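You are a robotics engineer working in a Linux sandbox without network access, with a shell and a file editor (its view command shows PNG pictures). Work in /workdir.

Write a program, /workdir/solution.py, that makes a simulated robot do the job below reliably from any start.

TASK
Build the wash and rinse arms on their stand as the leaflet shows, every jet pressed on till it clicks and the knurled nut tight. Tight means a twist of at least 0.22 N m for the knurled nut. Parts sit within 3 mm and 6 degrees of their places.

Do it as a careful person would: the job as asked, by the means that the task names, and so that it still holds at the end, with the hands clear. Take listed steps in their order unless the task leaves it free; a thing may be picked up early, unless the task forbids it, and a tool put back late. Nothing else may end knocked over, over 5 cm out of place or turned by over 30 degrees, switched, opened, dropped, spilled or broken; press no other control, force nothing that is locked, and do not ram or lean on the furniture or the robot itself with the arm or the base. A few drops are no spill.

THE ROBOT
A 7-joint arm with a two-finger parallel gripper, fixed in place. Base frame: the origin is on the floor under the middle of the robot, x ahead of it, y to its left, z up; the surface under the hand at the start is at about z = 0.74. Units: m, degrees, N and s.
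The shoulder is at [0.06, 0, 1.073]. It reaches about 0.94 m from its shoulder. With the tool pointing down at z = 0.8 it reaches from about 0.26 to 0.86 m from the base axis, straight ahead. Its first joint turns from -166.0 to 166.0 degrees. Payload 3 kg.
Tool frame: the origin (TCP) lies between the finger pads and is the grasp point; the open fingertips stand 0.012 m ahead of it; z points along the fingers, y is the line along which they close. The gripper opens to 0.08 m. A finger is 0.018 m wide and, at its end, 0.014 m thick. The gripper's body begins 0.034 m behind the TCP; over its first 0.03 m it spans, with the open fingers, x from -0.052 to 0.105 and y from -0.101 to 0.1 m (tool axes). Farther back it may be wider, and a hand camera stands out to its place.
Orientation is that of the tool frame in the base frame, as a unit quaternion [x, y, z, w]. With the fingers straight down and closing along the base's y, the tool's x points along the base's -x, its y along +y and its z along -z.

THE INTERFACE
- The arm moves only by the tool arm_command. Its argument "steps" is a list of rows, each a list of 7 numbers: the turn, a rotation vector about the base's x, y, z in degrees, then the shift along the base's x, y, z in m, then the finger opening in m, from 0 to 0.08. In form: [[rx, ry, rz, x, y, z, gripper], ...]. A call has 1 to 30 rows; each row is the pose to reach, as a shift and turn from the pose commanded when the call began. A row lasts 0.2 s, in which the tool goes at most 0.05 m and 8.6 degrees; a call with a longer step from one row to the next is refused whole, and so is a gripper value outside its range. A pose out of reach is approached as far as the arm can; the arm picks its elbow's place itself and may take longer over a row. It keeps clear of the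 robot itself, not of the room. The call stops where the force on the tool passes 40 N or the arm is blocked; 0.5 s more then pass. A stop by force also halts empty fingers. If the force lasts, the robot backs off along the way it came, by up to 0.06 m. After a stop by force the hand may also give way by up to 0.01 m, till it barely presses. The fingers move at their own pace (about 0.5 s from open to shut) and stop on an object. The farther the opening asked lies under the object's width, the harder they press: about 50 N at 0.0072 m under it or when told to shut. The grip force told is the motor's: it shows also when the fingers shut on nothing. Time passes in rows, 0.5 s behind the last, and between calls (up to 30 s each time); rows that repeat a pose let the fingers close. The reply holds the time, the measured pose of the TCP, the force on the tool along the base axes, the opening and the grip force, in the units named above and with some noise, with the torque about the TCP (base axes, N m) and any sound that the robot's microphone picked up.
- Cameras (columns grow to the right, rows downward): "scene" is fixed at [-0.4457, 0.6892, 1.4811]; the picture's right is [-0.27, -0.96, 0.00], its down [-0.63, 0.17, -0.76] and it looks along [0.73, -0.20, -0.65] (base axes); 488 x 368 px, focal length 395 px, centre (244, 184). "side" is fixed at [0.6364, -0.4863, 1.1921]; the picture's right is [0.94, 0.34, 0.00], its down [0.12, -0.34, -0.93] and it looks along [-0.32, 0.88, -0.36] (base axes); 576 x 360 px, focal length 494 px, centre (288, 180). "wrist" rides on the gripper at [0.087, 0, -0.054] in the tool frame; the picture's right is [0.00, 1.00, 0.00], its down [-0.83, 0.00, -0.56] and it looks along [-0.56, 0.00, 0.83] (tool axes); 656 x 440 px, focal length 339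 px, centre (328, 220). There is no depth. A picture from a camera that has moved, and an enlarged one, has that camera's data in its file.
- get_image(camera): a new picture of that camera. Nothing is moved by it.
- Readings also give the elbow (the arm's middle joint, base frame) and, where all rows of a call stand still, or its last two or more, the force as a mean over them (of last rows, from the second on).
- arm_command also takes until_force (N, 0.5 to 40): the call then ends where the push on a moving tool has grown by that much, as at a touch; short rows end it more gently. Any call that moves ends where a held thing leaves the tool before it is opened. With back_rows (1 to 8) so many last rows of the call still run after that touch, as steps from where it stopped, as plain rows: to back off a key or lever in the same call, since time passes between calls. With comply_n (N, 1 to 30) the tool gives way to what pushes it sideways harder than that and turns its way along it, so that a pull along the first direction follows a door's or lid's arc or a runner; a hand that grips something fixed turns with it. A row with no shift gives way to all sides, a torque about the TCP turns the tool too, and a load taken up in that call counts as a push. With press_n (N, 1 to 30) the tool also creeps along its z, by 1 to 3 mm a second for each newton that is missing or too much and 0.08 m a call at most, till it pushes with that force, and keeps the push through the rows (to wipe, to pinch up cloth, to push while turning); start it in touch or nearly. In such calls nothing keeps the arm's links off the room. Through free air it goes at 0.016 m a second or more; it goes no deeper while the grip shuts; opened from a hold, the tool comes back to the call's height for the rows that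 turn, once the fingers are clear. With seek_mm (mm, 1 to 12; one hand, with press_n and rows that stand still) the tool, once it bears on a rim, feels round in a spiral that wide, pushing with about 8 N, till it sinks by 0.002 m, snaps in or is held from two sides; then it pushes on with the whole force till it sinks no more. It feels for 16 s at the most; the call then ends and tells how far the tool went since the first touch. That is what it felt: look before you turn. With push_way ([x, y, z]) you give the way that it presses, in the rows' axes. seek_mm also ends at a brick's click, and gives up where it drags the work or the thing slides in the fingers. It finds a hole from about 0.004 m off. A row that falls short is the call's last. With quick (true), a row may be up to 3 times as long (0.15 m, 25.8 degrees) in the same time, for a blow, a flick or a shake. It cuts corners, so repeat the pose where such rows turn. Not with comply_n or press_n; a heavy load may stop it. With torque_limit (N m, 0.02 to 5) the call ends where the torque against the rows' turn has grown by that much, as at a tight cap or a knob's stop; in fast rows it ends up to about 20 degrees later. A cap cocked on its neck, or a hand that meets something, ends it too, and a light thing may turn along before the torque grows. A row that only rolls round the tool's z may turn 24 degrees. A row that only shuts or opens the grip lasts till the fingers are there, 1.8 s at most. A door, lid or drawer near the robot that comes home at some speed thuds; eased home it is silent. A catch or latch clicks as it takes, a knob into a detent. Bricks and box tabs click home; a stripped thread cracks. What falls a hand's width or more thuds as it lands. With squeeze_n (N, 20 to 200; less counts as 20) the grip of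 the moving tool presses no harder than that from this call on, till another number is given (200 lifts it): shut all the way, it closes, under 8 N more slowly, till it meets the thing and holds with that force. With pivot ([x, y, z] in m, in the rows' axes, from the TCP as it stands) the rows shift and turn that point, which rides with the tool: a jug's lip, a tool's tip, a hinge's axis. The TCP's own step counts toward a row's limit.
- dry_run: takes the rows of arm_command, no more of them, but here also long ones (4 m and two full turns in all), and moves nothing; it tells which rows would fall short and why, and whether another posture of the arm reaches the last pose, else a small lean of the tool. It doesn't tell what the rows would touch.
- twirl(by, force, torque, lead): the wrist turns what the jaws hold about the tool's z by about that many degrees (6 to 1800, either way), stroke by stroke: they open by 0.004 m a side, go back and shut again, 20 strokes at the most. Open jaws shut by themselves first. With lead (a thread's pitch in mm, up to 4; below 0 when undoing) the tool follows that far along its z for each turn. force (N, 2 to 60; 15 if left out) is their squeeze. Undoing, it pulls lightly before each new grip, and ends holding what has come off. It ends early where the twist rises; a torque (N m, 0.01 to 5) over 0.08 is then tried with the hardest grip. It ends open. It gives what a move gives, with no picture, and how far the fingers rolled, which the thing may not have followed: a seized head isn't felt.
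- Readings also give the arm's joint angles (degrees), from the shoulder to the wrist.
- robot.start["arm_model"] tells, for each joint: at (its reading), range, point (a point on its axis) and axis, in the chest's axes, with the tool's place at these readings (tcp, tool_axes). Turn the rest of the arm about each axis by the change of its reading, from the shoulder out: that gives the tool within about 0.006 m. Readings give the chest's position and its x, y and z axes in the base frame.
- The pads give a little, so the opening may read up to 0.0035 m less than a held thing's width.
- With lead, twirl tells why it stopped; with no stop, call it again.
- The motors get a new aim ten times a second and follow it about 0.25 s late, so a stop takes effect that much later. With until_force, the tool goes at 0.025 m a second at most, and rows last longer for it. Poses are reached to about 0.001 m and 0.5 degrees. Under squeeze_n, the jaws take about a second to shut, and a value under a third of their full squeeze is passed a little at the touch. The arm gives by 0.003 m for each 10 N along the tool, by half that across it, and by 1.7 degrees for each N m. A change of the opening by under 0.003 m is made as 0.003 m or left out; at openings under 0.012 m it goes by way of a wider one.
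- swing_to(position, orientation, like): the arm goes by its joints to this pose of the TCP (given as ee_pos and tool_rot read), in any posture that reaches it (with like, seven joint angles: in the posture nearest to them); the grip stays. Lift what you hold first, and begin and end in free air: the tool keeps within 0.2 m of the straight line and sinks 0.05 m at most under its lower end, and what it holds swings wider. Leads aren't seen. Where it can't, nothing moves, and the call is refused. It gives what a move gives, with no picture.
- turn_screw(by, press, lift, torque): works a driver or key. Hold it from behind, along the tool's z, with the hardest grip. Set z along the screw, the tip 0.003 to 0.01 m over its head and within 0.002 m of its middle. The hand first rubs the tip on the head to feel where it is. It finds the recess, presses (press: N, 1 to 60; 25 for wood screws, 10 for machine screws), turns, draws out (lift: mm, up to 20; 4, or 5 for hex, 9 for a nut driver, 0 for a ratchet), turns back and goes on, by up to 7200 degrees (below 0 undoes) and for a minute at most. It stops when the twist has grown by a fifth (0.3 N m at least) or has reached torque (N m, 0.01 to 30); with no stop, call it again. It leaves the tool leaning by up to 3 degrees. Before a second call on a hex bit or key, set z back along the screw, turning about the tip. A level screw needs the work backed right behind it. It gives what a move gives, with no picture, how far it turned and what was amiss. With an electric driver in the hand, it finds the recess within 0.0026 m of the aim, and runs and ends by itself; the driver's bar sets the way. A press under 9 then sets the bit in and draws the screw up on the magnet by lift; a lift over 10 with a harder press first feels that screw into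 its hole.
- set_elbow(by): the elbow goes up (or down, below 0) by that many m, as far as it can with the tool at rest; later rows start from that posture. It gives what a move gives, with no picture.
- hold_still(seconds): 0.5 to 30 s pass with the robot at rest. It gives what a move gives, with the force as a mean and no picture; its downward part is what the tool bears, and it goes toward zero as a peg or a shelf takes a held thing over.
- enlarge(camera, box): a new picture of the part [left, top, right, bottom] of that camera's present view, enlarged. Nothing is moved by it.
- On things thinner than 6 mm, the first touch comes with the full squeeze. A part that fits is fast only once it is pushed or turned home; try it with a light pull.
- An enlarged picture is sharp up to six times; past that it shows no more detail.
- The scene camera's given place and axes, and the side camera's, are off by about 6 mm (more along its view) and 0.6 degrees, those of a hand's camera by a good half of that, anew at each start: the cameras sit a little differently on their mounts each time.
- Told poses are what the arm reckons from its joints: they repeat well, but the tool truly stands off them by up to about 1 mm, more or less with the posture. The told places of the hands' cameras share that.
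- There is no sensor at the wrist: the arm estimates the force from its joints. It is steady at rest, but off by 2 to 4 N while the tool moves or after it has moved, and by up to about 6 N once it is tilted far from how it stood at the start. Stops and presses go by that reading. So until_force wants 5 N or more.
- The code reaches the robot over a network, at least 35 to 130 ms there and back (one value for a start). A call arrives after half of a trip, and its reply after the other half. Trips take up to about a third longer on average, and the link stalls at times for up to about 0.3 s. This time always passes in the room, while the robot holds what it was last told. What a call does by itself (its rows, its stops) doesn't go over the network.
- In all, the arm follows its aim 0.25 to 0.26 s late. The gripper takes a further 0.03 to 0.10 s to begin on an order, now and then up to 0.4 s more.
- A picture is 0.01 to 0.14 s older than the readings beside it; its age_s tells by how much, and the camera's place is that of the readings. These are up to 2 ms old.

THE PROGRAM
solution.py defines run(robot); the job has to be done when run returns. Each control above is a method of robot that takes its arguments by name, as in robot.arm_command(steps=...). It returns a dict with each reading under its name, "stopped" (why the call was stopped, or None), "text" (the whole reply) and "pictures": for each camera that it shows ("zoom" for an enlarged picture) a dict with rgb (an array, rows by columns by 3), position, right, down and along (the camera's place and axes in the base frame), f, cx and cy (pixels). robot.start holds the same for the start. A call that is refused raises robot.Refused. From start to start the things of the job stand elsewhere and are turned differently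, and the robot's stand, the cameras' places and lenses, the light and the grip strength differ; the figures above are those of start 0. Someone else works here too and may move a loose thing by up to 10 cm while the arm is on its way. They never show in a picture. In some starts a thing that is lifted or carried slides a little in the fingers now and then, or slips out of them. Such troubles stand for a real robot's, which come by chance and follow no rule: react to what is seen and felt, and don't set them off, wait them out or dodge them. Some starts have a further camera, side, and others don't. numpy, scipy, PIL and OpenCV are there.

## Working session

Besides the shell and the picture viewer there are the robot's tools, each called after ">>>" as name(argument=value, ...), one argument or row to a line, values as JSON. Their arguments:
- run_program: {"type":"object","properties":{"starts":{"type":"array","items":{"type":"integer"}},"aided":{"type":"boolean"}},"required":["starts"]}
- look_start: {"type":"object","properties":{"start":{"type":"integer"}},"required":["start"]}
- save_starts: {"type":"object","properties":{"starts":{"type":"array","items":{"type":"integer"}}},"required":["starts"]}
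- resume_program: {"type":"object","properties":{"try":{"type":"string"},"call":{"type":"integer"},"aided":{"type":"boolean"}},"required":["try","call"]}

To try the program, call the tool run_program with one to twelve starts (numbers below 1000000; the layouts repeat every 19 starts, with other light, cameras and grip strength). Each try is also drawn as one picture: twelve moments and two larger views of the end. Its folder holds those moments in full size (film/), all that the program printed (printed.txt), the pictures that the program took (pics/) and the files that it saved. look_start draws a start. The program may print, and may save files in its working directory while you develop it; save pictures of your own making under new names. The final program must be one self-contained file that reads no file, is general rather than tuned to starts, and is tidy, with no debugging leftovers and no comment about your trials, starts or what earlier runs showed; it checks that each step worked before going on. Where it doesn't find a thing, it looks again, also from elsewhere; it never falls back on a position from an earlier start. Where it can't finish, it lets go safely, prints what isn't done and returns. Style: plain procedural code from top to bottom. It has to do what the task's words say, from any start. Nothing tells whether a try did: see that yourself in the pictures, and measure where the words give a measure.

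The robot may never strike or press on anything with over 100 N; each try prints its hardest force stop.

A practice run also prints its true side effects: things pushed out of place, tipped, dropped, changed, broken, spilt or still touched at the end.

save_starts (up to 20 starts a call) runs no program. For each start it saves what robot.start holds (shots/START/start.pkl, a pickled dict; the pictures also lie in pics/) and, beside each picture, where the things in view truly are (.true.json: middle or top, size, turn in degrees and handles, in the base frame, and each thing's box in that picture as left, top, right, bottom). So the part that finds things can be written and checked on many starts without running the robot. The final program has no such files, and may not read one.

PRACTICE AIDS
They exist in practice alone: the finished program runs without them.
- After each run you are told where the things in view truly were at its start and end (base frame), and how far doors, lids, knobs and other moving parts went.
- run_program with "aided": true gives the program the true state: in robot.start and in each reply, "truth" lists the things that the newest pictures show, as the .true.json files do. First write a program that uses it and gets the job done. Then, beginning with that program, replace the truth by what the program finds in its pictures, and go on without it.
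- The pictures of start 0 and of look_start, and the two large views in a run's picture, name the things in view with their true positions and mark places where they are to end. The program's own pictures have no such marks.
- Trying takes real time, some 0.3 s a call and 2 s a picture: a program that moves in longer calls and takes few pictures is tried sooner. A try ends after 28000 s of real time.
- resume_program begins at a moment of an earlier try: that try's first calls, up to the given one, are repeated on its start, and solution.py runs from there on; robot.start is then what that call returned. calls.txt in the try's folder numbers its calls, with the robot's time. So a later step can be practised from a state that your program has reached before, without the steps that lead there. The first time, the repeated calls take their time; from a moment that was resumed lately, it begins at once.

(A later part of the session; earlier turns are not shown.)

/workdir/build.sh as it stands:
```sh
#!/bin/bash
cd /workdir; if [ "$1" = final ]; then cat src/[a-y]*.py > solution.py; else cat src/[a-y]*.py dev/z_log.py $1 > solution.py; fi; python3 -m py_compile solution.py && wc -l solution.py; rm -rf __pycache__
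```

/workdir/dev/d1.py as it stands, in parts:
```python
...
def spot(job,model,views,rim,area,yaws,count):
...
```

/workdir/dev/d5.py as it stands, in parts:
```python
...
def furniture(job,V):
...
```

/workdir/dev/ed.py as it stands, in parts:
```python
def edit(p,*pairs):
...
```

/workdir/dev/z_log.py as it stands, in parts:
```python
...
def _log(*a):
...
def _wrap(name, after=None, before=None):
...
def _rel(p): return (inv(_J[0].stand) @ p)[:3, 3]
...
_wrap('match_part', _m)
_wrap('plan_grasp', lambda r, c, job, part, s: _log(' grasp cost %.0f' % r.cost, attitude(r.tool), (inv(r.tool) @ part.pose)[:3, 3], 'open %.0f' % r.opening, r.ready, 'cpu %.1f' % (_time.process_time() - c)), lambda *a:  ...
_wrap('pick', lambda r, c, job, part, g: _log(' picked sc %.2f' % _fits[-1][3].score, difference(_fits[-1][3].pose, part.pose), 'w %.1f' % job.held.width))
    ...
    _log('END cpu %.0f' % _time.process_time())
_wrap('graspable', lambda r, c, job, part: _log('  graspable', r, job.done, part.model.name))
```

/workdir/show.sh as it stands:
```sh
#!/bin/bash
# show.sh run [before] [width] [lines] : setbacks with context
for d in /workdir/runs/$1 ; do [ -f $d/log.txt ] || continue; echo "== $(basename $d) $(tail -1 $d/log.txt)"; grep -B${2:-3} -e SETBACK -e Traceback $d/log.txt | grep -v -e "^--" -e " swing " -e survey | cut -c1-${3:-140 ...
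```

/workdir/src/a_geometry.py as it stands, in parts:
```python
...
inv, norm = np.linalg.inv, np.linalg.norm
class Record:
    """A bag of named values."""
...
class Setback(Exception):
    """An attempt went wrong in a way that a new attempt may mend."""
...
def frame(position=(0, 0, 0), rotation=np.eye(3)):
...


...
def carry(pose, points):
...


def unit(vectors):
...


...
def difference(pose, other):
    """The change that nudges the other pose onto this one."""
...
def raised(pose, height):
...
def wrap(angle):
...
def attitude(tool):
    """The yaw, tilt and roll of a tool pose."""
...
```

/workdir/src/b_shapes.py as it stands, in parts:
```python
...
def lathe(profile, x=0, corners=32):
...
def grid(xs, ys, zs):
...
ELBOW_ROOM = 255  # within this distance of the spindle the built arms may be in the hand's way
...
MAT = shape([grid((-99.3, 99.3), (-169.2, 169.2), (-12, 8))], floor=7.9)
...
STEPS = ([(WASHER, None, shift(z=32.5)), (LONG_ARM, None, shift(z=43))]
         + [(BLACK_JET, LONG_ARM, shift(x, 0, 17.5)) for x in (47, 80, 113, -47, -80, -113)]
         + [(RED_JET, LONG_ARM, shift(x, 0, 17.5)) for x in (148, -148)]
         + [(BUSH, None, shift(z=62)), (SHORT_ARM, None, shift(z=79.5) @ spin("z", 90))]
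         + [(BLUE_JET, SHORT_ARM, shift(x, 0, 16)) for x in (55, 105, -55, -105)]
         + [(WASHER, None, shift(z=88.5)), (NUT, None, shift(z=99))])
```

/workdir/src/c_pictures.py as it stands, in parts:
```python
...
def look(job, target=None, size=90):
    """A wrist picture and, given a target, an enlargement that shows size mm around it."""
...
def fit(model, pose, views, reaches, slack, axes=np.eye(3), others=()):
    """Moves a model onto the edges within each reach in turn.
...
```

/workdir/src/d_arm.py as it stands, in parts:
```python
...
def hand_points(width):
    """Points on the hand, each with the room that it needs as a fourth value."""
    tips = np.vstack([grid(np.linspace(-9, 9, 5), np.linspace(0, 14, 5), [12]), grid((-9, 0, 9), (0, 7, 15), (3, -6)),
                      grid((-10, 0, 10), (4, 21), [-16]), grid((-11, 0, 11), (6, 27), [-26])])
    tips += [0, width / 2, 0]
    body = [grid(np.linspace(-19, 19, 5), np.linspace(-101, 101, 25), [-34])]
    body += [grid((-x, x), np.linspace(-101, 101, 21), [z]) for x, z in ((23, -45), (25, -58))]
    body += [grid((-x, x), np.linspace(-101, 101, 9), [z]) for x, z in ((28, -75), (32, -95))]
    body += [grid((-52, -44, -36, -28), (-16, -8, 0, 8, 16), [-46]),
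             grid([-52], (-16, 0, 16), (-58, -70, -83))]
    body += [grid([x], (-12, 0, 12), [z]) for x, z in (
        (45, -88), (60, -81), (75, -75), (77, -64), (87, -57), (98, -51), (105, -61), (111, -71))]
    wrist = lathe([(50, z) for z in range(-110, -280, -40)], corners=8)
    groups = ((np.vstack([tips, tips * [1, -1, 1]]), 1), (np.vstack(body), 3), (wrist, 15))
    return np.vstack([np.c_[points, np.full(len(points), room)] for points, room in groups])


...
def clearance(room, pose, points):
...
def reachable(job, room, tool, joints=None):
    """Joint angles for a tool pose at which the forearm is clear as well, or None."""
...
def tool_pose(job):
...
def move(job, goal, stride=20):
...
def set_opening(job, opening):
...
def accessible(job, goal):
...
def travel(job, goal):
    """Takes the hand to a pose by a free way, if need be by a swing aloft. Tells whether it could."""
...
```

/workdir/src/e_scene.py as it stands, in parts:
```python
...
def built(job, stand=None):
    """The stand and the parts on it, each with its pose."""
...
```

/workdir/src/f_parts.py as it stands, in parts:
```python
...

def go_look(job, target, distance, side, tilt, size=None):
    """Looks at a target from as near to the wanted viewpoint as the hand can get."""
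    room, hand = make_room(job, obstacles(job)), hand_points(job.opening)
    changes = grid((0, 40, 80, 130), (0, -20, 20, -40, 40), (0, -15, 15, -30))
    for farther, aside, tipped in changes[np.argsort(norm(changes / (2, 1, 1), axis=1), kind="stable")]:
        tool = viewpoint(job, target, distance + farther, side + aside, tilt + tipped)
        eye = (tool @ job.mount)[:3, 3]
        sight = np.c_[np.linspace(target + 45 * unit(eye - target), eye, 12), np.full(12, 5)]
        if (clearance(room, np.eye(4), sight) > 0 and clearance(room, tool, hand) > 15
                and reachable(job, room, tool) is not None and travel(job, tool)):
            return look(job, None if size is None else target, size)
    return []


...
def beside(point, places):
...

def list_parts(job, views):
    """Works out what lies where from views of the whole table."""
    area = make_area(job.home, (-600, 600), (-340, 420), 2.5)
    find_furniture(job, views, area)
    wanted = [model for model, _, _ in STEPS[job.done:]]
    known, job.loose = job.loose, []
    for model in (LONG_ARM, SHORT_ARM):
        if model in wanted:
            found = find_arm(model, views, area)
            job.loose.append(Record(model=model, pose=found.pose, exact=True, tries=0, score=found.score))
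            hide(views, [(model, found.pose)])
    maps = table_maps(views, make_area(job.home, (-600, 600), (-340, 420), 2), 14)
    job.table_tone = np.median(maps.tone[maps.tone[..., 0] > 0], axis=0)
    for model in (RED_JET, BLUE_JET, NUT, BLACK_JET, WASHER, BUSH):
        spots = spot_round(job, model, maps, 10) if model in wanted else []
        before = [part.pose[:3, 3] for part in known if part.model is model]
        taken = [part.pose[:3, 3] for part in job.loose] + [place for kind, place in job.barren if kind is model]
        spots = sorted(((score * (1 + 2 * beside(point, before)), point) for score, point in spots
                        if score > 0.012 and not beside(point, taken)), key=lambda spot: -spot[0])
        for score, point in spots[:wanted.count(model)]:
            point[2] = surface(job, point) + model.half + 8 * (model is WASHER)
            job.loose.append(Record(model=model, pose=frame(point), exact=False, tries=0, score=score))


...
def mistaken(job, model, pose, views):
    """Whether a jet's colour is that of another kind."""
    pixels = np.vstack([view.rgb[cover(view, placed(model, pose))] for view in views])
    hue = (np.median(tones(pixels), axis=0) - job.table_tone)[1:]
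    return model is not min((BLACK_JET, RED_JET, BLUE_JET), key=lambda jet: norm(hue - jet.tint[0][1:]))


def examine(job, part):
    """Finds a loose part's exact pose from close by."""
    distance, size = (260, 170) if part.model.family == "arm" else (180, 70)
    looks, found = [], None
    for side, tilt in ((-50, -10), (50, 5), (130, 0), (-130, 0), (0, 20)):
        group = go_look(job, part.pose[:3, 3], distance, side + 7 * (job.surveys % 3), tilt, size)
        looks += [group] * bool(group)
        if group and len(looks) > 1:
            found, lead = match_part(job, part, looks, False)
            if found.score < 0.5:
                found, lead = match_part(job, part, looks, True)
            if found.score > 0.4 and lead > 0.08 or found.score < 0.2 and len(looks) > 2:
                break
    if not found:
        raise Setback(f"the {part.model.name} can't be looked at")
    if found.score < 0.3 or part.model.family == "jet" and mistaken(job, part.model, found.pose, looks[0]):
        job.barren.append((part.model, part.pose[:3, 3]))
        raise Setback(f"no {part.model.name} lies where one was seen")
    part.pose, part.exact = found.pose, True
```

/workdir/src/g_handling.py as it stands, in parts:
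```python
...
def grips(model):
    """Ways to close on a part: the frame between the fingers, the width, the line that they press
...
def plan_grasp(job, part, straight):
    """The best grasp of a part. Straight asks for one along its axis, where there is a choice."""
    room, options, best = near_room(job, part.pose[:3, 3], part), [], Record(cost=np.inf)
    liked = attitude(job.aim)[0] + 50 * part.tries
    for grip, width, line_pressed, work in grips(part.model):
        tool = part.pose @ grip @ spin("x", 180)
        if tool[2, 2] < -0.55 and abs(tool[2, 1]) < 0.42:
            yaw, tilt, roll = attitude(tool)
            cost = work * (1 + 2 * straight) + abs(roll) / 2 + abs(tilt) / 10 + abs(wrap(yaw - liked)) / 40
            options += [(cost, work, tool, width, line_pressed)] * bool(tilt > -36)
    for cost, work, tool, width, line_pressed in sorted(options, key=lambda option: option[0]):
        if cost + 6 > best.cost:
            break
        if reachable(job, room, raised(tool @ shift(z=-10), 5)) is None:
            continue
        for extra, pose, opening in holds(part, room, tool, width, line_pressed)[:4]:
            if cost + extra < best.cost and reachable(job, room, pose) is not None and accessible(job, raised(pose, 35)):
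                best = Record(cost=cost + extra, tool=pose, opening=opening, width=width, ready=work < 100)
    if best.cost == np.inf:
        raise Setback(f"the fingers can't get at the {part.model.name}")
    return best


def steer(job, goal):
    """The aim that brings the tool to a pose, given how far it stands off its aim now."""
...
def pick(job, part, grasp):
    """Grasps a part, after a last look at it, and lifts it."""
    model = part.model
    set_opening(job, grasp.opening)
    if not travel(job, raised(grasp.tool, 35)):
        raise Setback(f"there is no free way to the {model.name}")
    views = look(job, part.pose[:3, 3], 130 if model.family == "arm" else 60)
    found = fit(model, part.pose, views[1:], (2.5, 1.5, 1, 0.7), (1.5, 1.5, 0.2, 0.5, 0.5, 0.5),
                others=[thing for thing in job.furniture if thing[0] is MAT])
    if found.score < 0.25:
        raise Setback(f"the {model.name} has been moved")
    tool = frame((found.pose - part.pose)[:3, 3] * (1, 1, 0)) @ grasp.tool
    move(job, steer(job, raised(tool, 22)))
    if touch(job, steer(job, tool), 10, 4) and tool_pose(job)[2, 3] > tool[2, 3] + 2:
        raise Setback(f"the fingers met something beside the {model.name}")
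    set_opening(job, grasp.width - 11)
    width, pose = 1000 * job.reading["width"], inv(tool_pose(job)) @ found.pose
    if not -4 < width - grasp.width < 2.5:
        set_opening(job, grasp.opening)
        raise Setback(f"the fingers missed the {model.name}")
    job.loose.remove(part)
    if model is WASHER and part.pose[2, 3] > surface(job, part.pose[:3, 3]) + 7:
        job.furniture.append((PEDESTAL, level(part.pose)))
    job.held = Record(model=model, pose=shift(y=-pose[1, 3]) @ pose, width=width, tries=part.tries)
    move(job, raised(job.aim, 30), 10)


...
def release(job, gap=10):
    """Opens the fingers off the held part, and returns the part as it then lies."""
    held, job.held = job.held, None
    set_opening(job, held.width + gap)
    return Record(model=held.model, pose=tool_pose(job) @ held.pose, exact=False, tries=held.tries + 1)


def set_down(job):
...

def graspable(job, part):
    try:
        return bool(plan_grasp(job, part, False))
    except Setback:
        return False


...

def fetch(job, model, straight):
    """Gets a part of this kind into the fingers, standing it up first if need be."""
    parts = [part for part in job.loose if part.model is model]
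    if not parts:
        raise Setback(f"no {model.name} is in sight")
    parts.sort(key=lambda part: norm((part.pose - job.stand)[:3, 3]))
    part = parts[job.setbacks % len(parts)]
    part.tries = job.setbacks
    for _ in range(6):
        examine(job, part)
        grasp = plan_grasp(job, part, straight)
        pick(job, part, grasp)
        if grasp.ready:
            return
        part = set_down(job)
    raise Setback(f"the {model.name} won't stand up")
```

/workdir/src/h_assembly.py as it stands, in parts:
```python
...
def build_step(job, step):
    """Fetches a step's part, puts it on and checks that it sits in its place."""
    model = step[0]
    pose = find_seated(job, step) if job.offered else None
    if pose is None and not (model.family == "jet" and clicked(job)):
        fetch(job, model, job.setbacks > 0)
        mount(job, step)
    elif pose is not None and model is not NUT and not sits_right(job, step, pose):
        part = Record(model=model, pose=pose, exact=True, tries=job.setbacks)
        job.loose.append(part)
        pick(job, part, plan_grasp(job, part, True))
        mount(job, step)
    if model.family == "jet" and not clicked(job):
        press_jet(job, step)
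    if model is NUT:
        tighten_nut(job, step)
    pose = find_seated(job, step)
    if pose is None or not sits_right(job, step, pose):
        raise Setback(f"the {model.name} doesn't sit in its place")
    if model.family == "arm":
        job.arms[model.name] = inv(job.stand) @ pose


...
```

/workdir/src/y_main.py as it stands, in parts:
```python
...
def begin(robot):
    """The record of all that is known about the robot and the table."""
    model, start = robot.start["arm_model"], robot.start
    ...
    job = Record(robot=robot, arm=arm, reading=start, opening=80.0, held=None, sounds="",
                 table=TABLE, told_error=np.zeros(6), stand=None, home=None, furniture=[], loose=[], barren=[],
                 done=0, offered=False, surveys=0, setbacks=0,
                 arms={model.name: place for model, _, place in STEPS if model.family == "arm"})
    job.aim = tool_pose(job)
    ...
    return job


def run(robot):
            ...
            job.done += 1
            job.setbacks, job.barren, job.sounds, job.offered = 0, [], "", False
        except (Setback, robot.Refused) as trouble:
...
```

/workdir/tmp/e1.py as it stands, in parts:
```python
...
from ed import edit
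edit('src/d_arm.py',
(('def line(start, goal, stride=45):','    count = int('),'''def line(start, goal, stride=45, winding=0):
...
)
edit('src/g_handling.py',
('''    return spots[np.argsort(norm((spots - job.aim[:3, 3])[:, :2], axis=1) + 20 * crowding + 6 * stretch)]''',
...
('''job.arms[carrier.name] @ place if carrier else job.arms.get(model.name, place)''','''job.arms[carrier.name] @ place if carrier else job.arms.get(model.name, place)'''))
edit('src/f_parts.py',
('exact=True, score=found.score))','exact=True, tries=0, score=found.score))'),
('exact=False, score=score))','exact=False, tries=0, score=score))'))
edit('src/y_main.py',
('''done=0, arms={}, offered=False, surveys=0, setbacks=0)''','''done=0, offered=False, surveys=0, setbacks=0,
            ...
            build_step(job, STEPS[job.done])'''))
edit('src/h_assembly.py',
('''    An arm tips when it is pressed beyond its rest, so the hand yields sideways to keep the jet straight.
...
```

```bash
cd /workdir && cat > tmp/e2.py <<'P'
import sys; sys.path.insert(0,'dev')
from ed import edit
edit('src/d_arm.py',
(('    body += [grid([x], (-12, 0, 12), [z]) for x, z in (','    return np.vstack([np.c_[points, np.full(len(points), room)]'),
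'''    camera = [grid([x], (-12, 0, 12), [z]) for x, z in (
        (45, -88), (60, -81), (75, -75), (77, -64), (87, -57), (98, -51), (105, -61), (111, -71))]
    wrist = lathe([(50, z) for z in range(-110, -280, -40)], corners=8)
    groups = ((np.vstack([tips, tips * [1, -1, 1]]), 1), (np.vstack(body), 3), (np.vstack(camera), 6), (wrist, 15))
'''))
edit('src/f_parts.py',
('''def go_look(job, target, distance, side, tilt, size=None):''','''def in_sight(job, room, tool, target, beyond):
    """Whether the camera's line of sight is free from beyond that far off the target."""
    eye = (tool @ job.mount)[:3, 3]
    sight = np.linspace(target + beyond * unit(eye - target), eye, 24)
    return clearance(room, np.eye(4), np.c_[sight, np.full(len(sight), 4)]) > 0


def go_look(job, target, distance, side, tilt, size=None):'''),
(('        eye = (tool @ job.mount)[:3, 3]\n        sight = np.c_','                and reachable(job, room, tool) is not None and travel'),
'''        if (in_sight(job, room, tool, target, 45) and clearance(room, tool, hand) > 15
'''),
('''        spots = sorted(((score * (1 + 2 * beside(point, before)), point) for score, point in spots
                        if score > 0.012 and not beside(point, taken)), key=lambda spot: -spot[0])
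''','''        spots = [(score * (1 + 2 * beside(point, before)), point) for score, point in spots
                 if score > 0.012 and not beside(point, taken) and not behind_leaflet(job, point)]
        spots.sort(key=lambda spot: -spot[0])
'''),
('''def list_parts(job, views):''','''def behind_leaflet(job, point):
    x, y, _ = carry(inv(job.furniture[0][1]), point)
    return abs(x) < 240 and y > 0


def list_parts(job, views):'''),
('exact=True, tries=0, score','exact=True, score'),('exact=False, tries=0, score','exact=False, score'),
(('    if not found:\n        raise Setback(f"the {part.model.name} can\'t be looked at")','        job.barren.append'),
'''    if not found or found.score < 0.3 or mistaken(job, part.model, found.pose, looks[0]):
'''),
('''    """Whether a jet's colour is that of another kind."""
''','''    """Whether this is a jet with the colour of another kind."""
    if model.family != "jet":
        return False
'''))
edit('src/g_handling.py',
(('    liked = attitude(job.aim)[0] + 50','    for grip, width'),''),
('''abs(wrap(yaw - liked)) / 40
''','''abs(wrap(yaw - ahead)) / 40
'''),
('''    for grip, width, line_pressed, work in grips(part.model):''','''    ahead, centre = attitude(job.aim)[0], part.pose[:3, 3]
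    tried = [tool[:3, :3] for tool, place in job.tried if beside(centre, [place])]
    for grip, width, line_pressed, work in grips(part.model):'''),
('''            options += [(cost, work''','''            cost += 150 * sum(np.sum(tool[:3, :3] * other) > 2.85 for other in tried)
            options += [(cost, work'''),
(('            if cost + extra < best.cost and','    if best.cost == np.inf'),
'''            blind = not in_sight(job, room, raised(pose, 35), centre, part.model.radius + 6)
            total = cost + extra + 150 * blind
            if total < best.cost and reachable(job, room, pose) is not None and accessible(job, raised(pose, 35)):
                best = Record(cost=total, tool=pose, opening=opening, width=width, ready=work < 100, blind=blind)
'''),
('''    """The best grasp of a part. Straight asks for one along its axis, where there is a choice."""''',
'''    """The best grasp of a part, preferably unlike those tried on it there.

    Straight asks for one along its axis, where there is a choice.
    """'''),
(('    model = part.model\n    set_opening(job, grasp.opening)','    move(job, steer(job, raised(tool, 22)))'),
'''    model, pose = part.model, part.pose
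    job.tried.append((grasp.tool, pose[:3, 3]))
    set_opening(job, grasp.opening)
    if not travel(job, raised(grasp.tool, 35)):
        raise Setback(f"there is no free way to the {model.name}")
    if not grasp.blind:
        views = look(job, pose[:3, 3], 130 if model.family == "arm" else 60)
        found = fit(model, pose, views[1:], (2.5, 1.5, 1, 0.7), (1.5, 1.5, 0.2, 0.5, 0.5, 0.5),
                    others=built(job) + [thing for thing in job.furniture if thing[0] is MAT])
        if found.score < 0.25:
            job.tried.pop()
            raise Setback(f"the {model.name} has been moved")
        pose = found.pose
    tool = frame((pose - part.pose)[:3, 3] * (1, 1, 0)) @ grasp.tool
'''),
('inv(tool_pose(job)) @ found.pose\n    if not -4','inv(tool_pose(job)) @ pose\n    if not -4'),
(', width=width, tries=part.tries)',', width=width)'),
(', exact=False, tries=held.tries + 1)',', exact=False)'),
('    part.tries = job.setbacks\n',''),
(('def graspable(job, part):','def fetch('),'''def grasp_cost(job, part):
    try:
        return plan_grasp(job, part, False).cost
    except Setback:
        return np.inf


def clear_way(job):
    """Moves those parts to a mat that would be harder to get at when their turn comes."""
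    for part in list(job.loose):
        if part.model.family != "arm" and norm((part.pose - job.stand)[:2, 3]) < ELBOW_ROOM:
            examine(job, part)
            its_turn = max(k for k, step in enumerate(STEPS) if step[0] is part.model)
            if grasp_cost(Record(**{**vars(job), "done": its_turn}), part) > grasp_cost(job, part) + 25:
                pick(job, part, plan_grasp(job, part, False))
                set_down(job)


'''))
edit('src/g_handling.py',('            job.tried.pop()\n',''))
edit('src/h_assembly.py',(', exact=True, tries=job.setbacks)',', exact=True)'))
edit('src/y_main.py',('barren=[],\n','barren=[], tried=[],\n'),
('job.setbacks, job.barren, job.sounds, job.offered = 0, [], "", False','job.setbacks, job.barren, job.tried, job.sounds, job.offered = 0, [], [], "", False'))
edit('dev/z_log.py',("_wrap('graspable', lambda r, c, job, part: _log('  graspable', r, job.done, part.model.name))\n",""),
("'open %.0f' % r.opening, r.ready,","'open %.0f' % r.opening, r.ready, 'BLIND' * r.blind, job.done,"))
P
python3 tmp/e2.py && ./build.sh && sed -n '/^def plan_grasp/,/^def steer/p' src/g_handling.py
```

```text
1720 solution.py
def plan_grasp(job, part, straight):
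    """The best grasp of a part, preferably unlike those tried on it there.

    Straight asks for one along its axis, where there is a choice.
    """
    room, options, best = near_room(job, part.pose[:3, 3], part), [], Record(cost=np.inf)
    ahead, centre = attitude(job.aim)[0], part.pose[:3, 3]
    tried = [tool[:3, :3] for tool, place in job.tried if beside(centre, [place])]
    for grip, width, line_pressed, work in grips(part.model):
        tool = part.pose @ grip @ spin("x", 180)
        if tool[2, 2] < -0.55 and abs(tool[2, 1]) < 0.42:
            yaw, tilt, roll = attitude(tool)
            cost = work * (1 + 2 * straight) + abs(roll) / 2 + abs(tilt) / 10 + abs(wrap(yaw - ahead)) / 40
            cost += 150 * sum(np.sum(tool[:3, :3] * other) > 2.85 for other in tried)
            options += [(cost, work, tool, width, line_pressed)] * bool(tilt > -36)
    for cost, work, tool, width, line_pressed in sorted(options, key=lambda option: option[0]):
        if cost + 6 > best.cost:
            break
        if reachable(job, room, raised(tool @ shift(z=-10), 5)) is None:
            continue
        for extra, pose, opening in holds(part, room, tool, width, line_pressed)[:4]:
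            blind = not in_sight(job, room, raised(pose, 35), centre, part.model.radius + 6)
            total = cost + extra + 150 * blind
            if total < best.cost and reachable(job, room, pose) is not None and accessible(job, raised(pose, 35)):
                best = Record(cost=total, tool=pose, opening=opening, width=width, ready=work < 100, blind=blind)
    if best.cost == np.inf:
        raise Setback(f"the fingers can't get at the {part.model.name}")
    return best


def steer(job, goal):
```

```bash
cd /workdir && sed -i 's/cost += 150 \* sum/cost += 60 * sum/' src/g_handling.py && cat > dev/x32.py <<'P'
_rng=np.random.default_rng(); _glide=glide
def glide(job, path):
    if job.held and len(path) > 6 and _rng.random() < (0.25 if job.done >= 2 else 0.1):
        k = int(_rng.integers(2, len(path) + 1))
        if k > 12: _glide(job, path[:k - 8])
        part = path[max(k - 8, 0) if k > 12 else 0:k]
        rows = [[float(v) for v in (*c[3:], *c[:3] / 1000, job.opening / 1000)] for c in (difference(p, job.aim) for p in part)]
        for r in rows[-2:]: r[6] = (job.held.width + 8) / 1000
        job.reading = job.robot.arm_command(steps=rows); job.aim = part[-1]; job.opening = job.held.width + 8
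        _log('DROP', job.held.model.name, _rel(job.aim)); job.held = None
        raise Setback('dropped')
    _glide(job, path)
P
./build.sh dev/x32.py
```

```text
1732 solution.py
```

>>> run_program(
  starts=[17,18,20,22,26,28,31,33],
)

```text
start 17: the program ran to its end; ended at 1704 s after 1095 calls; force stops 0; side effects: none; picture: runs/028_start17/film.png
truly, at the start (base frame, m): spray arm stand middle [0.416, 0.402, 0.792], turned -48.0 degrees; thrust washer middle [0.332, 0.658, 0.758], turned -45.0 degrees; long wash arm middle [0.158, 0.656, 0.76], turned 45.0 degrees; spacer bush middle [0.727, 0.279, 0.759], turned 45.0 degrees; short rinse arm middle [0.623, 0.116, 0.758], turned 49.0 degrees; thrust washer middle [0.647, 0.336, 0.758], turned -44.0 degrees; black wash jet middle [0.208, 0.592, 0.757], turned 33.0 degrees; black wash jet middle [0.218, 0.449, 0.749], turned -88.0 degrees; black wash jet middle [0.035, 0.603, 0.749], turned -60.0 degrees; black wash jet middle [0.219, 0.536, 0.757], turned 65.0 degrees; black wash jet middle [0.175, 0.445, 0.757], turned -22.0 degrees; black wash jet middle [0.25, 0.493, 0.749], turned 47.0 degrees; red drive jet middle [0.369, 0.74, 0.749], turned 126.0 degrees; red drive jet middle [0.257, 0.685, 0.757], turned 74.0 degrees; blue rinse jet middle [0.618, 0.198, 0.756], turned -123.0 degrees; blue rinse jet middle [0.505, 0.198, 0.756], turned 51.0 degrees
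truly, at the end (base frame, m): spray arm stand middle [0.416, 0.402, 0.792], turned -48.0 degrees; thrust washer middle [0.415, 0.401, 0.772], turned -124.0 degrees; long wash arm middle [0.415, 0.402, 0.787], turned -47.0 degrees; spacer bush middle [0.416, 0.402, 0.802], turned 12.0 degrees; short rinse arm middle [0.415, 0.401, 0.823], turned 42.0 degrees; thrust washer middle [0.415, 0.402, 0.828], turned -7.0 degrees; black wash jet middle [0.384, 0.436, 0.801], turned -161.0 degrees; black wash jet middle [0.447, 0.367, 0.801], turned -152.0 degrees; black wash jet middle [0.361, 0.461, 0.801], turned 118.0 degrees; black wash jet middle [0.47, 0.343, 0.801], turned 53.0 degrees; black wash jet middle [0.492, 0.319, 0.801], turned -28.0 degrees; black wash jet middle [0.339, 0.485, 0.801], turned -129.0 degrees; red drive jet middle [0.516, 0.293, 0.801], turned 128.0 degrees; red drive jet middle [0.315, 0.511, 0.801], turned 172.0 degrees; blue rinse jet middle [0.374, 0.365, 0.835], turned -172.0 degrees; blue rinse jet middle [0.456, 0.438, 0.835], turned -105.0 degrees
Step 1: the part left the fingers
Step 7: dropped
Step 9: dropped
Step 16: the fingers missed the blue jet
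All parts are on, and the nut is tight.

start 18: the program ran to its end; ended at 1984 s after 1261 calls; force stops 0; side effects: none; picture: runs/028_start18/film.png
truly, at the start (base frame, m): spray arm stand middle [0.499, 0.347, 0.792], turned -53.0 degrees; thrust washer middle [0.403, 0.587, 0.758], turned -45.0 degrees; long wash arm middle [0.228, 0.585, 0.76], turned 45.0 degrees; spacer bush middle [0.812, 0.265, 0.751], turned -158.0 degrees; short rinse arm middle [0.767, 0.052, 0.758], turned -117.0 degrees; thrust washer middle [0.733, 0.247, 0.758], turned -48.0 degrees; black wash jet middle [0.131, 0.559, 0.749], turned -66.0 degrees; black wash jet middle [0.164, 0.614, 0.749], turned -13.0 degrees; black wash jet middle [0.358, 0.488, 0.757], turned -36.0 degrees; black wash jet middle [0.28, 0.458, 0.757], turned -42.0 degrees; black wash jet middle [0.426, 0.509, 0.749], turned 168.0 degrees; black wash jet middle [0.163, 0.439, 0.757], turned -20.0 degrees; red drive jet middle [0.216, 0.704, 0.749], turned 8.0 degrees; red drive jet middle [0.361, 0.65, 0.757], turned -173.0 degrees; blue rinse jet middle [0.609, 0.085, 0.756], turned -9.0 degrees; blue rinse jet middle [0.571, -0.014, 0.756], turned -45.0 degrees
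truly, at the end (base frame, m): spray arm stand middle [0.499, 0.347, 0.792], turned -53.0 degrees; thrust washer middle [0.499, 0.347, 0.828], turned -116.0 degrees; long wash arm middle [0.499, 0.348, 0.787], turned 127.0 degrees; spacer bush middle [0.499, 0.347, 0.802], turned 167.0 degrees; short rinse arm middle [0.498, 0.347, 0.823], turned -142.0 degrees; black wash jet middle [0.567, 0.258, 0.801], turned -72.0 degrees; black wash jet middle [0.47, 0.385, 0.801], turned -58.0 degrees; black wash jet middle [0.527, 0.31, 0.801], turned -35.0 degrees; black wash jet middle [0.45, 0.411, 0.801], turned -42.0 degrees; black wash jet middle [0.547, 0.284, 0.801], turned -94.0 degrees; black wash jet middle [0.43, 0.438, 0.801], turned -96.0 degrees; red drive jet middle [0.409, 0.465, 0.801], turned 174.0 degrees; red drive jet middle [0.588, 0.23, 0.801], turned -177.0 degrees; blue rinse jet middle [0.455, 0.313, 0.835], turned -76.0 degrees; blue rinse jet middle [0.415, 0.283, 0.835], turned 55.0 degrees; blue rinse jet middle [0.582, 0.411, 0.835], turned -94.0 degrees
Step 4: dropped
Step 4: dropped
Step 4: the black jet doesn't go on
Step 5: dropped
Step 5: dropped
Step 6: dropped
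Step 8: no black jet lies where one was seen
Step 11: no bush lies where one was seen
All parts are on, and the nut is tight.

start 20: the program ran to its end; ended at 1154 s after 763 calls; force stops 0; side effects: arm jet on the floor; picture: runs/028_start20/film.png
truly, at the start (base frame, m): spray arm stand middle [0.478, 0.327, 0.792], turned -36.0 degrees; thrust washer middle [0.403, 0.587, 0.758], turned -45.0 degrees; long wash arm middle [0.228, 0.585, 0.76], turned 45.0 degrees; spacer bush middle [0.684, 0.241, 0.759], turned 129.0 degrees; short rinse arm middle [0.726, 0.087, 0.758], turned 45.0 degrees; thrust washer middle [0.728, 0.262, 0.758], turned -45.0 degrees; black wash jet middle [0.141, 0.592, 0.749], turned -159.0 degrees; black wash jet middle [0.274, 0.492, 0.757], turned 104.0 degrees; black wash jet middle [0.267, 0.349, 0.749], turned 122.0 degrees; black wash jet middle [0.162, 0.412, 0.757], turned -145.0 degrees; black wash jet middle [0.219, 0.484, 0.757], turned -31.0 degrees; black wash jet middle [0.353, 0.466, 0.749], turned -133.0 degrees; red drive jet middle [0.232, 0.685, 0.749], turned -73.0 degrees; red drive jet middle [0.377, 0.648, 0.757], turned 156.0 degrees; blue rinse jet middle [0.819, 0.11, 0.748], turned -43.0 degrees; blue rinse jet middle [0.771, 0.06, 0.748], turned -134.0 degrees
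truly, at the end (base frame, m): spray arm stand middle [0.478, 0.327, 0.792], turned -36.0 degrees; thrust washer middle [0.403, 0.587, 0.758], turned -45.0 degrees; long wash arm middle [0.479, 0.327, 0.787], turned -36.0 degrees; spacer bush middle [0.684, 0.241, 0.759], turned 129.0 degrees; short rinse arm middle [0.726, 0.087, 0.758], turned 45.0 degrees; black wash jet middle [0.57, 0.261, 0.801], turned 119.0 degrees; black wash jet middle [0.517, 0.299, 0.801], turned 179.0 degrees; black wash jet middle [0.414, 0.374, 0.801], turned 37.0 degrees; black wash jet middle [0.441, 0.355, 0.801], turned 158.0 degrees; black wash jet middle [0.543, 0.28, 0.801], turned 96.0 degrees; red drive jet middle [0.232, 0.685, 0.749], turned -73.0 degrees; red drive jet middle [0.377, 0.648, 0.757], turned 156.0 degrees; blue rinse jet middle [0.819, 0.11, 0.748], turned -43.0 degrees; blue rinse jet middle [0.771, 0.06, 0.748], turned -134.0 degrees; blue rinse jet middle [0.545, 0.121, 0.756], turned -16.0 degrees; blue rinse jet middle [0.582, 0.086, 0.756], turned 101.0 degrees
Step 3: dropped
Step 8: dropped
Step 8: no black jet lies where one was seen
Step 8: no black jet lies where one was seen
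Step 8: no black jet lies where one was seen
Step 8: no black jet lies where one was seen
Step 8: no black jet lies where one was seen
Step 8: no black jet lies where one was seen
Step 8: no black jet is in sight
Step 8: no black jet lies where one was seen
Step 8: no black jet is in sight
Not done: black jet, red jet, red jet, bush, short arm, blue jet, blue jet, blue jet, blue jet, washer, nut

start 22: the program ran to its end; ended at 2354 s after 1524 calls; force stops 0; side effects: none; picture: runs/028_start22/film.png
truly, at the start (base frame, m): spray arm stand middle [0.413, 0.404, 0.792], turned -45.0 degrees; thrust washer middle [0.332, 0.658, 0.758], turned -45.0 degrees; long wash arm middle [0.158, 0.656, 0.76], turned 45.0 degrees; spacer bush middle [0.705, 0.294, 0.759], turned -28.0 degrees; short rinse arm middle [0.655, 0.158, 0.758], turned 45.0 degrees; thrust washer middle [0.658, 0.332, 0.758], turned -45.0 degrees; black wash jet middle [0.165, 0.534, 0.757], turned -52.0 degrees; black wash jet middle [0.245, 0.606, 0.757], turned 143.0 degrees; black wash jet middle [0.294, 0.576, 0.757], turned 33.0 degrees; black wash jet middle [0.189, 0.431, 0.749], turned 47.0 degrees; black wash jet middle [0.19, 0.497, 0.757], turned 23.0 degrees; black wash jet middle [0.192, 0.558, 0.757], turned 118.0 degrees; red drive jet middle [0.299, 0.725, 0.757], turned 127.0 degrees; red drive jet middle [0.351, 0.756, 0.749], turned -7.0 degrees; blue rinse jet middle [0.704, 0.13, 0.748], turned -120.0 degrees; blue rinse jet middle [0.484, 0.105, 0.756], turned -18.0 degrees
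truly, at the end (base frame, m): spray arm stand middle [0.413, 0.404, 0.792], turned -45.0 degrees; thrust washer middle [0.413, 0.404, 0.828], turned -124.0 degrees; long wash arm middle [0.413, 0.404, 0.787], turned -45.0 degrees; spacer bush middle [0.413, 0.404, 0.802], turned -60.0 degrees; short rinse arm middle [0.412, 0.404, 0.823], turned 46.0 degrees; black wash jet middle [0.356, 0.46, 0.801], turned 130.0 degrees; black wash jet middle [0.379, 0.437, 0.801], turned -19.0 degrees; black wash jet middle [0.446, 0.371, 0.801], turned 45.0 degrees; black wash jet middle [0.47, 0.348, 0.801], turned 65.0 degrees; black wash jet middle [0.493, 0.325, 0.801], turned 27.0 degrees; black wash jet middle [0.332, 0.483, 0.801], turned -46.0 degrees; red drive jet middle [0.307, 0.508, 0.801], turned -147.0 degrees; red drive jet middle [0.518, 0.3, 0.801], turned -45.0 degrees; blue rinse jet middle [0.374, 0.364, 0.835], turned -79.0 degrees; blue rinse jet middle [0.339, 0.328, 0.835], turned 120.0 degrees; blue rinse jet middle [0.485, 0.479, 0.835], turned -59.0 degrees
Step 5: dropped
Step 5: the black jet doesn't go on
Step 7: dropped
Step 9: the red jet has been moved
Step 9: dropped
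Step 9: dropped
Step 9: dropped
Step 9: dropped
Step 9: dropped
Step 10: dropped
Step 10: dropped
Step 11: no bush lies where one was seen
Step 13: dropped
Step 15: dropped
Step 16: dropped
All parts are on, and the nut is tight.

start 26: the program ran to its end; ended at 2022 s after 1366 calls; force stops 2, the hardest at 40 N; side effects: arm nozzle on the floor; picture: runs/028_start26/film.png
truly, at the start (base frame, m): spray arm stand middle [0.516, -0.375, 0.792], turned -135.0 degrees; thrust washer middle [0.764, -0.297, 0.758], turned -135.0 degrees; long wash arm middle [0.762, -0.122, 0.76], turned -45.0 degrees; spacer bush middle [0.557, -0.561, 0.751], turned -63.0 degrees; short rinse arm middle [0.158, -0.587, 0.757], turned -69.0 degrees; thrust washer middle [0.438, -0.622, 0.758], turned -135.0 degrees; black wash jet middle [0.779, -0.07, 0.749], turned -18.0 degrees; black wash jet middle [0.603, -0.108, 0.757], turned 159.0 degrees; black wash jet middle [0.629, -0.262, 0.749], turned 87.0 degrees; black wash jet middle [0.637, -0.091, 0.757], turned -35.0 degrees; black wash jet middle [0.585, -0.19, 0.749], turned -155.0 degrees; black wash jet middle [0.543, -0.171, 0.749], turned -170.0 degrees; red drive jet middle [0.865, -0.355, 0.749], turned -139.0 degrees; red drive jet middle [0.828, -0.281, 0.757], turned 48.0 degrees; blue rinse jet middle [0.277, -0.374, 0.748], turned 44.0 degrees; blue rinse jet middle [0.28, -0.514, 0.756], turned -166.0 degrees
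truly, at the end (base frame, m): spray arm stand middle [0.516, -0.375, 0.792], turned -135.0 degrees; thrust washer middle [0.517, -0.375, 0.772], turned 156.0 degrees; long wash arm middle [0.517, -0.375, 0.787], turned 45.0 degrees; spacer bush middle [0.517, -0.374, 0.802], turned -98.0 degrees; short rinse arm middle [0.516, -0.375, 0.823], turned -44.0 degrees; thrust washer middle [0.438, -0.622, 0.758], turned -135.0 degrees; black wash jet middle [0.596, -0.294, 0.801], turned 162.0 degrees; black wash jet middle [0.55, -0.341, 0.801], turned -30.0 degrees; black wash jet middle [0.437, -0.455, 0.801], turned 146.0 degrees; black wash jet middle [0.573, -0.318, 0.801], turned 138.0 degrees; black wash jet middle [0.484, -0.408, 0.801], turned -162.0 degrees; black wash jet middle [0.46, -0.432, 0.801], turned 58.0 degrees; red drive jet middle [0.621, -0.269, 0.801], turned 44.0 degrees; red drive jet middle [0.413, -0.48, 0.801], turned 102.0 degrees; blue rinse jet middle [0.477, -0.336, 0.836], turned 94.0 degrees; blue rinse jet middle [0.591, -0.448, 0.836], turned 33.0 degrees
Step 13: dropped
Step 13: dropped
Step 14: dropped
Step 14: dropped
Step 15: the fingers missed the blue jet
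Step 15: dropped
Step 15: no blue jet is in sight
Step 16: no blue jet is in sight
Step 16: no blue jet is in sight
Step 16: no blue jet is in sight
Step 16: no blue jet is in sight
Step 16: no blue jet is in sight
Step 16: no blue jet is in sight
Step 16: no blue jet is in sight
Step 16: no blue jet is in sight
Step 16: no blue jet is in sight
Step 16: no blue jet is in sight
Not done: blue jet, washer, nut

start 28: the program ran to its end; ended at 1271 s after 819 calls; force stops 0; side effects: none; picture: runs/028_start28/film.png
truly, at the start (base frame, m): spray arm stand middle [0.354, 0.42, 0.792], turned -47.0 degrees; thrust washer middle [0.262, 0.658, 0.758], turned -45.0 degrees; long wash arm middle [0.087, 0.656, 0.76], turned 45.0 degrees; spacer bush middle [0.504, 0.342, 0.752], turned 40.0 degrees; short rinse arm middle [0.691, 0.216, 0.758], turned 144.0 degrees; thrust washer middle [0.587, 0.332, 0.758], turned -45.0 degrees; black wash jet middle [0.058, 0.43, 0.749], turned -147.0 degrees; black wash jet middle [0.047, 0.539, 0.757], turned -29.0 degrees; black wash jet middle [0.081, 0.555, 0.757], turned -45.0 degrees; black wash jet middle [0.004, 0.453, 0.749], turned -137.0 degrees; black wash jet middle [0.141, 0.617, 0.757], turned 60.0 degrees; black wash jet middle [0.096, 0.594, 0.757], turned -82.0 degrees; red drive jet middle [0.316, 0.747, 0.749], turned 125.0 degrees; red drive jet middle [0.226, 0.612, 0.757], turned 120.0 degrees; blue rinse jet middle [0.571, 0.202, 0.756], turned -95.0 degrees; blue rinse jet middle [0.411, 0.23, 0.748], turned 133.0 degrees
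truly, at the end (base frame, m): spray arm stand middle [0.354, 0.42, 0.792], turned -47.0 degrees; thrust washer middle [0.262, 0.658, 0.758], turned -45.0 degrees; long wash arm middle [0.354, 0.42, 0.787], turned 133.0 degrees; spacer bush middle [0.479, 0.107, 0.759], turned 32.0 degrees; short rinse arm middle [0.691, 0.216, 0.758], turned 144.0 degrees; black wash jet middle [0.409, 0.361, 0.801], turned 127.0 degrees; black wash jet middle [0.323, 0.455, 0.801], turned 144.0 degrees; black wash jet middle [0.386, 0.386, 0.801], turned -108.0 degrees; black wash jet middle [0.3, 0.479, 0.801], turned 120.0 degrees; black wash jet middle [0.373, 0.398, 0.8], turned 53.0 degrees; black wash jet middle [0.431, 0.337, 0.801], turned -101.0 degrees; red drive jet middle [0.316, 0.747, 0.749], turned 125.0 degrees; red drive jet middle [0.226, 0.612, 0.757], turned 120.0 degrees; blue rinse jet middle [0.573, 0.201, 0.756], turned -32.0 degrees; blue rinse jet middle [0.411, 0.23, 0.748], turned 133.0 degrees; blue rinse jet middle [0.516, 0.172, 0.756], turned -38.0 degrees
Step 3: dropped
Step 5: the black jet has been moved
Step 5: no black jet lies where one was seen
Step 8: no black jet lies where one was seen
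Step 8: no black jet lies where one was seen
Step 8: no black jet lies where one was seen
Step 8: no black jet lies where one was seen
Step 8: no black jet lies where one was seen
Step 8: no black jet is in sight
Step 8: no black jet lies where one was seen
Step 8: no black jet lies where one was seen
Step 8: no black jet lies where one was seen
Step 8: no black jet is in sight
Not done: black jet, red jet, red jet, bush, short arm, blue jet, blue jet, blue jet, blue jet, washer, nut

start 31: the program ran to its end; ended at 925 s after 633 calls; force stops 0; side effects: none; picture: runs/028_start31/film.png
truly, at the start (base frame, m): spray arm stand middle [0.244, 0.512, 0.792], turned -2.0 degrees; thrust washer middle [0.037, 0.643, 0.758], turned -2.0 degrees; long wash arm middle [-0.09, 0.523, 0.76], turned 88.0 degrees; spacer bush middle [0.512, 0.717, 0.752], turned -173.0 degrees; short rinse arm middle [0.607, 0.518, 0.758], turned 88.0 degrees; thrust washer middle [0.49, 0.648, 0.758], turned -2.0 degrees; black wash jet middle [-0.152, 0.457, 0.749], turned 91.0 degrees; black wash jet middle [-0.05, 0.338, 0.749], turned -180.0 degrees; black wash jet middle [0.025, 0.509, 0.757], turned -9.0 degrees; black wash jet middle [-0.154, 0.511, 0.749], turned -72.0 degrees; black wash jet middle [-0.034, 0.413, 0.757], turned 18.0 degrees; black wash jet middle [0.02, 0.421, 0.757], turned -2.0 degrees; red drive jet middle [0.014, 0.81, 0.749], turned 102.0 degrees; red drive jet middle [-0.007, 0.633, 0.757], turned 114.0 degrees; blue rinse jet middle [0.576, 0.371, 0.756], turned -125.0 degrees; blue rinse jet middle [0.551, 0.502, 0.756], turned -32.0 degrees
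truly, at the end (base frame, m): spray arm stand middle [0.244, 0.511, 0.792], turned -2.0 degrees; thrust washer middle [0.243, 0.511, 0.773], turned -67.0 degrees; long wash arm middle [-0.09, 0.523, 0.76], turned 88.0 degrees; spacer bush middle [0.512, 0.717, 0.752], turned -173.0 degrees; short rinse arm middle [0.607, 0.518, 0.758], turned 88.0 degrees; thrust washer middle [0.244, 0.511, 0.778], turned -74.0 degrees; black wash jet middle [-0.152, 0.457, 0.749], turned 91.0 degrees; black wash jet middle [-0.05, 0.338, 0.749], turned -180.0 degrees; black wash jet middle [0.025, 0.509, 0.757], turned -9.0 degrees; black wash jet middle [-0.154, 0.511, 0.749], turned -72.0 degrees; black wash jet middle [-0.034, 0.413, 0.757], turned 18.0 degrees; black wash jet middle [0.02, 0.421, 0.757], turned -2.0 degrees; red drive jet middle [0.014, 0.81, 0.749], turned 102.0 degrees; red drive jet middle [-0.007, 0.633, 0.757], turned 114.0 degrees; blue rinse jet middle [0.576, 0.371, 0.756], turned -126.0 degrees; blue rinse jet middle [0.551, 0.502, 0.756], turned -30.0 degrees
Step 1: dropped
Step 1: no washer lies where one was seen
Step 1: the washer doesn't sit in its place
Step 1: the washer doesn't sit in its place
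Step 1: the washer doesn't sit in its place
Step 1: the washer doesn't sit in its place
Step 1: dropped
Step 1: the washer doesn't sit in its place
Step 1: the washer doesn't sit in its place
Step 1: the washer doesn't sit in its place
Not done: washer, long arm, black jet, black jet, black jet, black jet, black jet, black jet, red jet, red jet, bush, short arm, blue jet, blue jet, blue jet, blue jet, washer, nut

start 33: the program ran to its end; ended at 1181 s after 763 calls; force stops 0; side effects: none; picture: runs/028_start33/film.png
truly, at the start (base frame, m): spray arm stand middle [0.424, 0.426, 0.792], turned -45.0 degrees; thrust washer middle [0.332, 0.658, 0.758], turned -45.0 degrees; long wash arm middle [0.098, 0.665, 0.758], turned 45.0 degrees; spacer bush middle [0.73, 0.375, 0.751], turned 164.0 degrees; short rinse arm middle [0.747, 0.22, 0.758], turned -116.0 degrees; thrust washer middle [0.656, 0.337, 0.758], turned -47.0 degrees; black wash jet middle [0.063, 0.465, 0.749], turned 10.0 degrees; black wash jet middle [0.125, 0.602, 0.757], turned 9.0 degrees; black wash jet middle [0.134, 0.552, 0.757], turned -72.0 degrees; black wash jet middle [0.326, 0.598, 0.757], turned 0.0 degrees; black wash jet middle [0.216, 0.463, 0.749], turned 43.0 degrees; black wash jet middle [0.175, 0.541, 0.757], turned 46.0 degrees; red drive jet middle [0.267, 0.698, 0.757], turned 104.0 degrees; red drive jet middle [0.276, 0.601, 0.757], turned -45.0 degrees; blue rinse jet middle [0.556, 0.177, 0.756], turned -110.0 degrees; blue rinse jet middle [0.553, 0.05, 0.756], turned -9.0 degrees
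truly, at the end (base frame, m): spray arm stand middle [0.424, 0.426, 0.792], turned -45.0 degrees; thrust washer middle [0.332, 0.658, 0.758], turned -45.0 degrees; long wash arm middle [0.424, 0.427, 0.787], turned -44.0 degrees; spacer bush middle [0.73, 0.375, 0.751], turned 164.0 degrees; short rinse arm middle [0.747, 0.22, 0.758], turned -116.0 degrees; black wash jet middle [0.367, 0.482, 0.801], turned -145.0 degrees; black wash jet middle [0.39, 0.459, 0.801], turned 177.0 degrees; black wash jet middle [0.346, 0.492, 0.761], turned 155.0 degrees; black wash jet middle [0.458, 0.394, 0.801], turned 4.0 degrees; black wash jet middle [0.481, 0.371, 0.801], turned 37.0 degrees; black wash jet middle [0.505, 0.348, 0.801], turned 55.0 degrees; red drive jet middle [0.267, 0.698, 0.757], turned 104.0 degrees; red drive jet middle [0.276, 0.601, 0.757], turned -45.0 degrees; blue rinse jet middle [0.557, 0.176, 0.756], turned -33.0 degrees; blue rinse jet middle [0.554, 0.052, 0.756], turned 69.0 degrees; blue rinse jet middle [0.479, 0.058, 0.749], turned -106.0 degrees
Step 6: dropped
Step 7: no black jet lies where one was seen
Step 8: no black jet lies where one was seen
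Step 8: no black jet lies where one was seen
Step 8: no black jet lies where one was seen
Step 8: no black jet lies where one was seen
Step 8: no black jet lies where one was seen
Step 8: no black jet lies where one was seen
Step 8: no black jet is in sight
Step 8: no black jet is in sight
Step 8: no black jet lies where one was seen
Step 8: no black jet lies where one was seen
Not done: black jet, red jet, red jet, bush, short arm, blue jet, blue jet, blue jet, blue jet, washer, nut
```

```bash
cd /workdir && for d in runs/028_*; do echo "$(basename $d): $(grep DROP $d/log.txt | sed 's/^ *\([0-9]*\) *[0-9]* DROP/\1/; s/  */ /g' | tr '\n' ';')"; done; ./show.sh '028_start1[78]' 2 130 60 | grep -B2 -e missed -e "go on" -e "no b"; ./show.sh '028_start2[26]' 3 130 100 | grep -B3 -e missed -e "go on" -e "no bush"; grep "40 N" runs/028_start26/log.txt
```

```text
028_start17: 424 black jet [-267.1 -118. 149.1];541 red jet [-106.1 41. 131.6];
028_start18: 195 black jet [-33.1 -40.7 132.7];231 black jet [ 80.1 -0.9 103.7];376 black jet [110.9 -1.4 106.6];411 black jet [112.4 -1.2 102.7];504 black jet [221.8 28.6 156.5];
028_start20: 143 black jet [-63.1 18.3 143.4];463 black jet [-408.4 -24.6 340.2];
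028_start22: 238 black jet [112.1 -0.7 103.4];407 black jet [253.8 -12.2 257.6];553 red jet [-25.3 49.4 132.5];618 red jet [-258.3 42.3 116.4];654 red jet [ 65.5 38.1 145.5];709 red jet [194. 32.1 132.5];775 red jet [-253. 39.5 136.6];850 red jet [-154.1 16. 222.9];926 red jet [-206.6 25. 132.5];1109 blue jet [244.1 -46.7 139.4];1251 blue jet [ 337.9 -135.8 121. ];1347 blue jet [301.7 -15.1 117.5];
028_start26: 609 blue jet [ 326. -123. 38.6];645 blue jet [333.5 -49.7 36.8];772 blue jet [106.3 44.8 135.7];812 blue jet [103.8 31.2 135.9];1002 blue jet [ 0.1 -54.8 138.4];
028_start28: 170 black jet [ 46.7 0. 103.2];
028_start31: 83 washer [ 0. 0.2 141.6];449 washer [ 0. -5.9 140. ];
028_start33: 277 black jet [-78.9 -15. 132.1];
889  1275  match blue jet 2 False 0.81+0.45 [ 319.3 -173.1    7.5] lean 90 
889  1275  grasp cost 292 [-18.   -9.3  15.2] [-2.   0.  14.1] open 22 False  15 cpu 2.3
897  1290 SETBACK the fingers missed the blue jet
--
314   431    < arm_command  row 3: touch z82.2 [-1.1, -0.8, -1.9] 
317   435    < arm_command  row 3: touch z82.0 [-1.9, -0.2, 2.9] 
318   437 SETBACK the black jet doesn't go on
--
648   911  match black jet 3 False 0.13+0.01 [569.6 151.6  28.4] lean 130 d032
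648   911  match black jet 3 True 0.23+0.02 [560.4 131.8  12.4] lean 92 d033
648   911 SETBACK no black jet lies where one was seen
819  1164  match bush 3 False 0.19+0.01 [-166.6   19.7   16.2] lean 77 d048
819  1164  match bush 3 True 0.18+0.12 [-160.6   -8.6   12.3] lean 90 d049
819  1164 SETBACK no bush lies where one was seen
306   426    < arm_command  row 3: touch z82.0 [0.1, -1.0, 3.1] 
309   429    < arm_command  row 3: touch z81.9 [-1.4, 1.4, -0.1] 
312   433    < arm_command  row 3: touch z82.0 [-1.5, 1.1, 0.0] 
313   435 SETBACK the black jet doesn't go on
--
1006  1456  match bush 2 True 0.23+0.01 [-171.6  -12.1   14.6] lean 36 d042
1009  1463  match bush 3 False 0.18+0.00 [-172.3  -13.4   14.1] lean 31 d043
1009  1463  match bush 3 True 0.18+0.00 [-172.3  -13.4   14.1] lean 31 d044
1009  1463 SETBACK no bush lies where one was seen
--
907  1314  match blue jet 2 False 0.89+0.54 [39.5 97.5  7.6] lean 91 
907  1314  grasp cost 280 [-80.3 -23.1  16.3] [ 2.8  0.  15.1] open 26 False  14 cpu 2.7
914  1327    < arm_command  row 1: the force on the tool passed its limit at 40 N (the readings ar z27.0 [-0.9, -0.5, 4.8] 
915  1330 SETBACK the fingers missed the blue jet
604   869    < arm_command  row 1: the force on the tool passed its limit at 40 N (the readings ar z22.5 [1.1, 0.5, 1.3] 
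914  1327    < arm_command  row 1: the force on the tool passed its limit at 40 N (the readings ar z27.0 [-0.9, -0.5, 4.8] 
```

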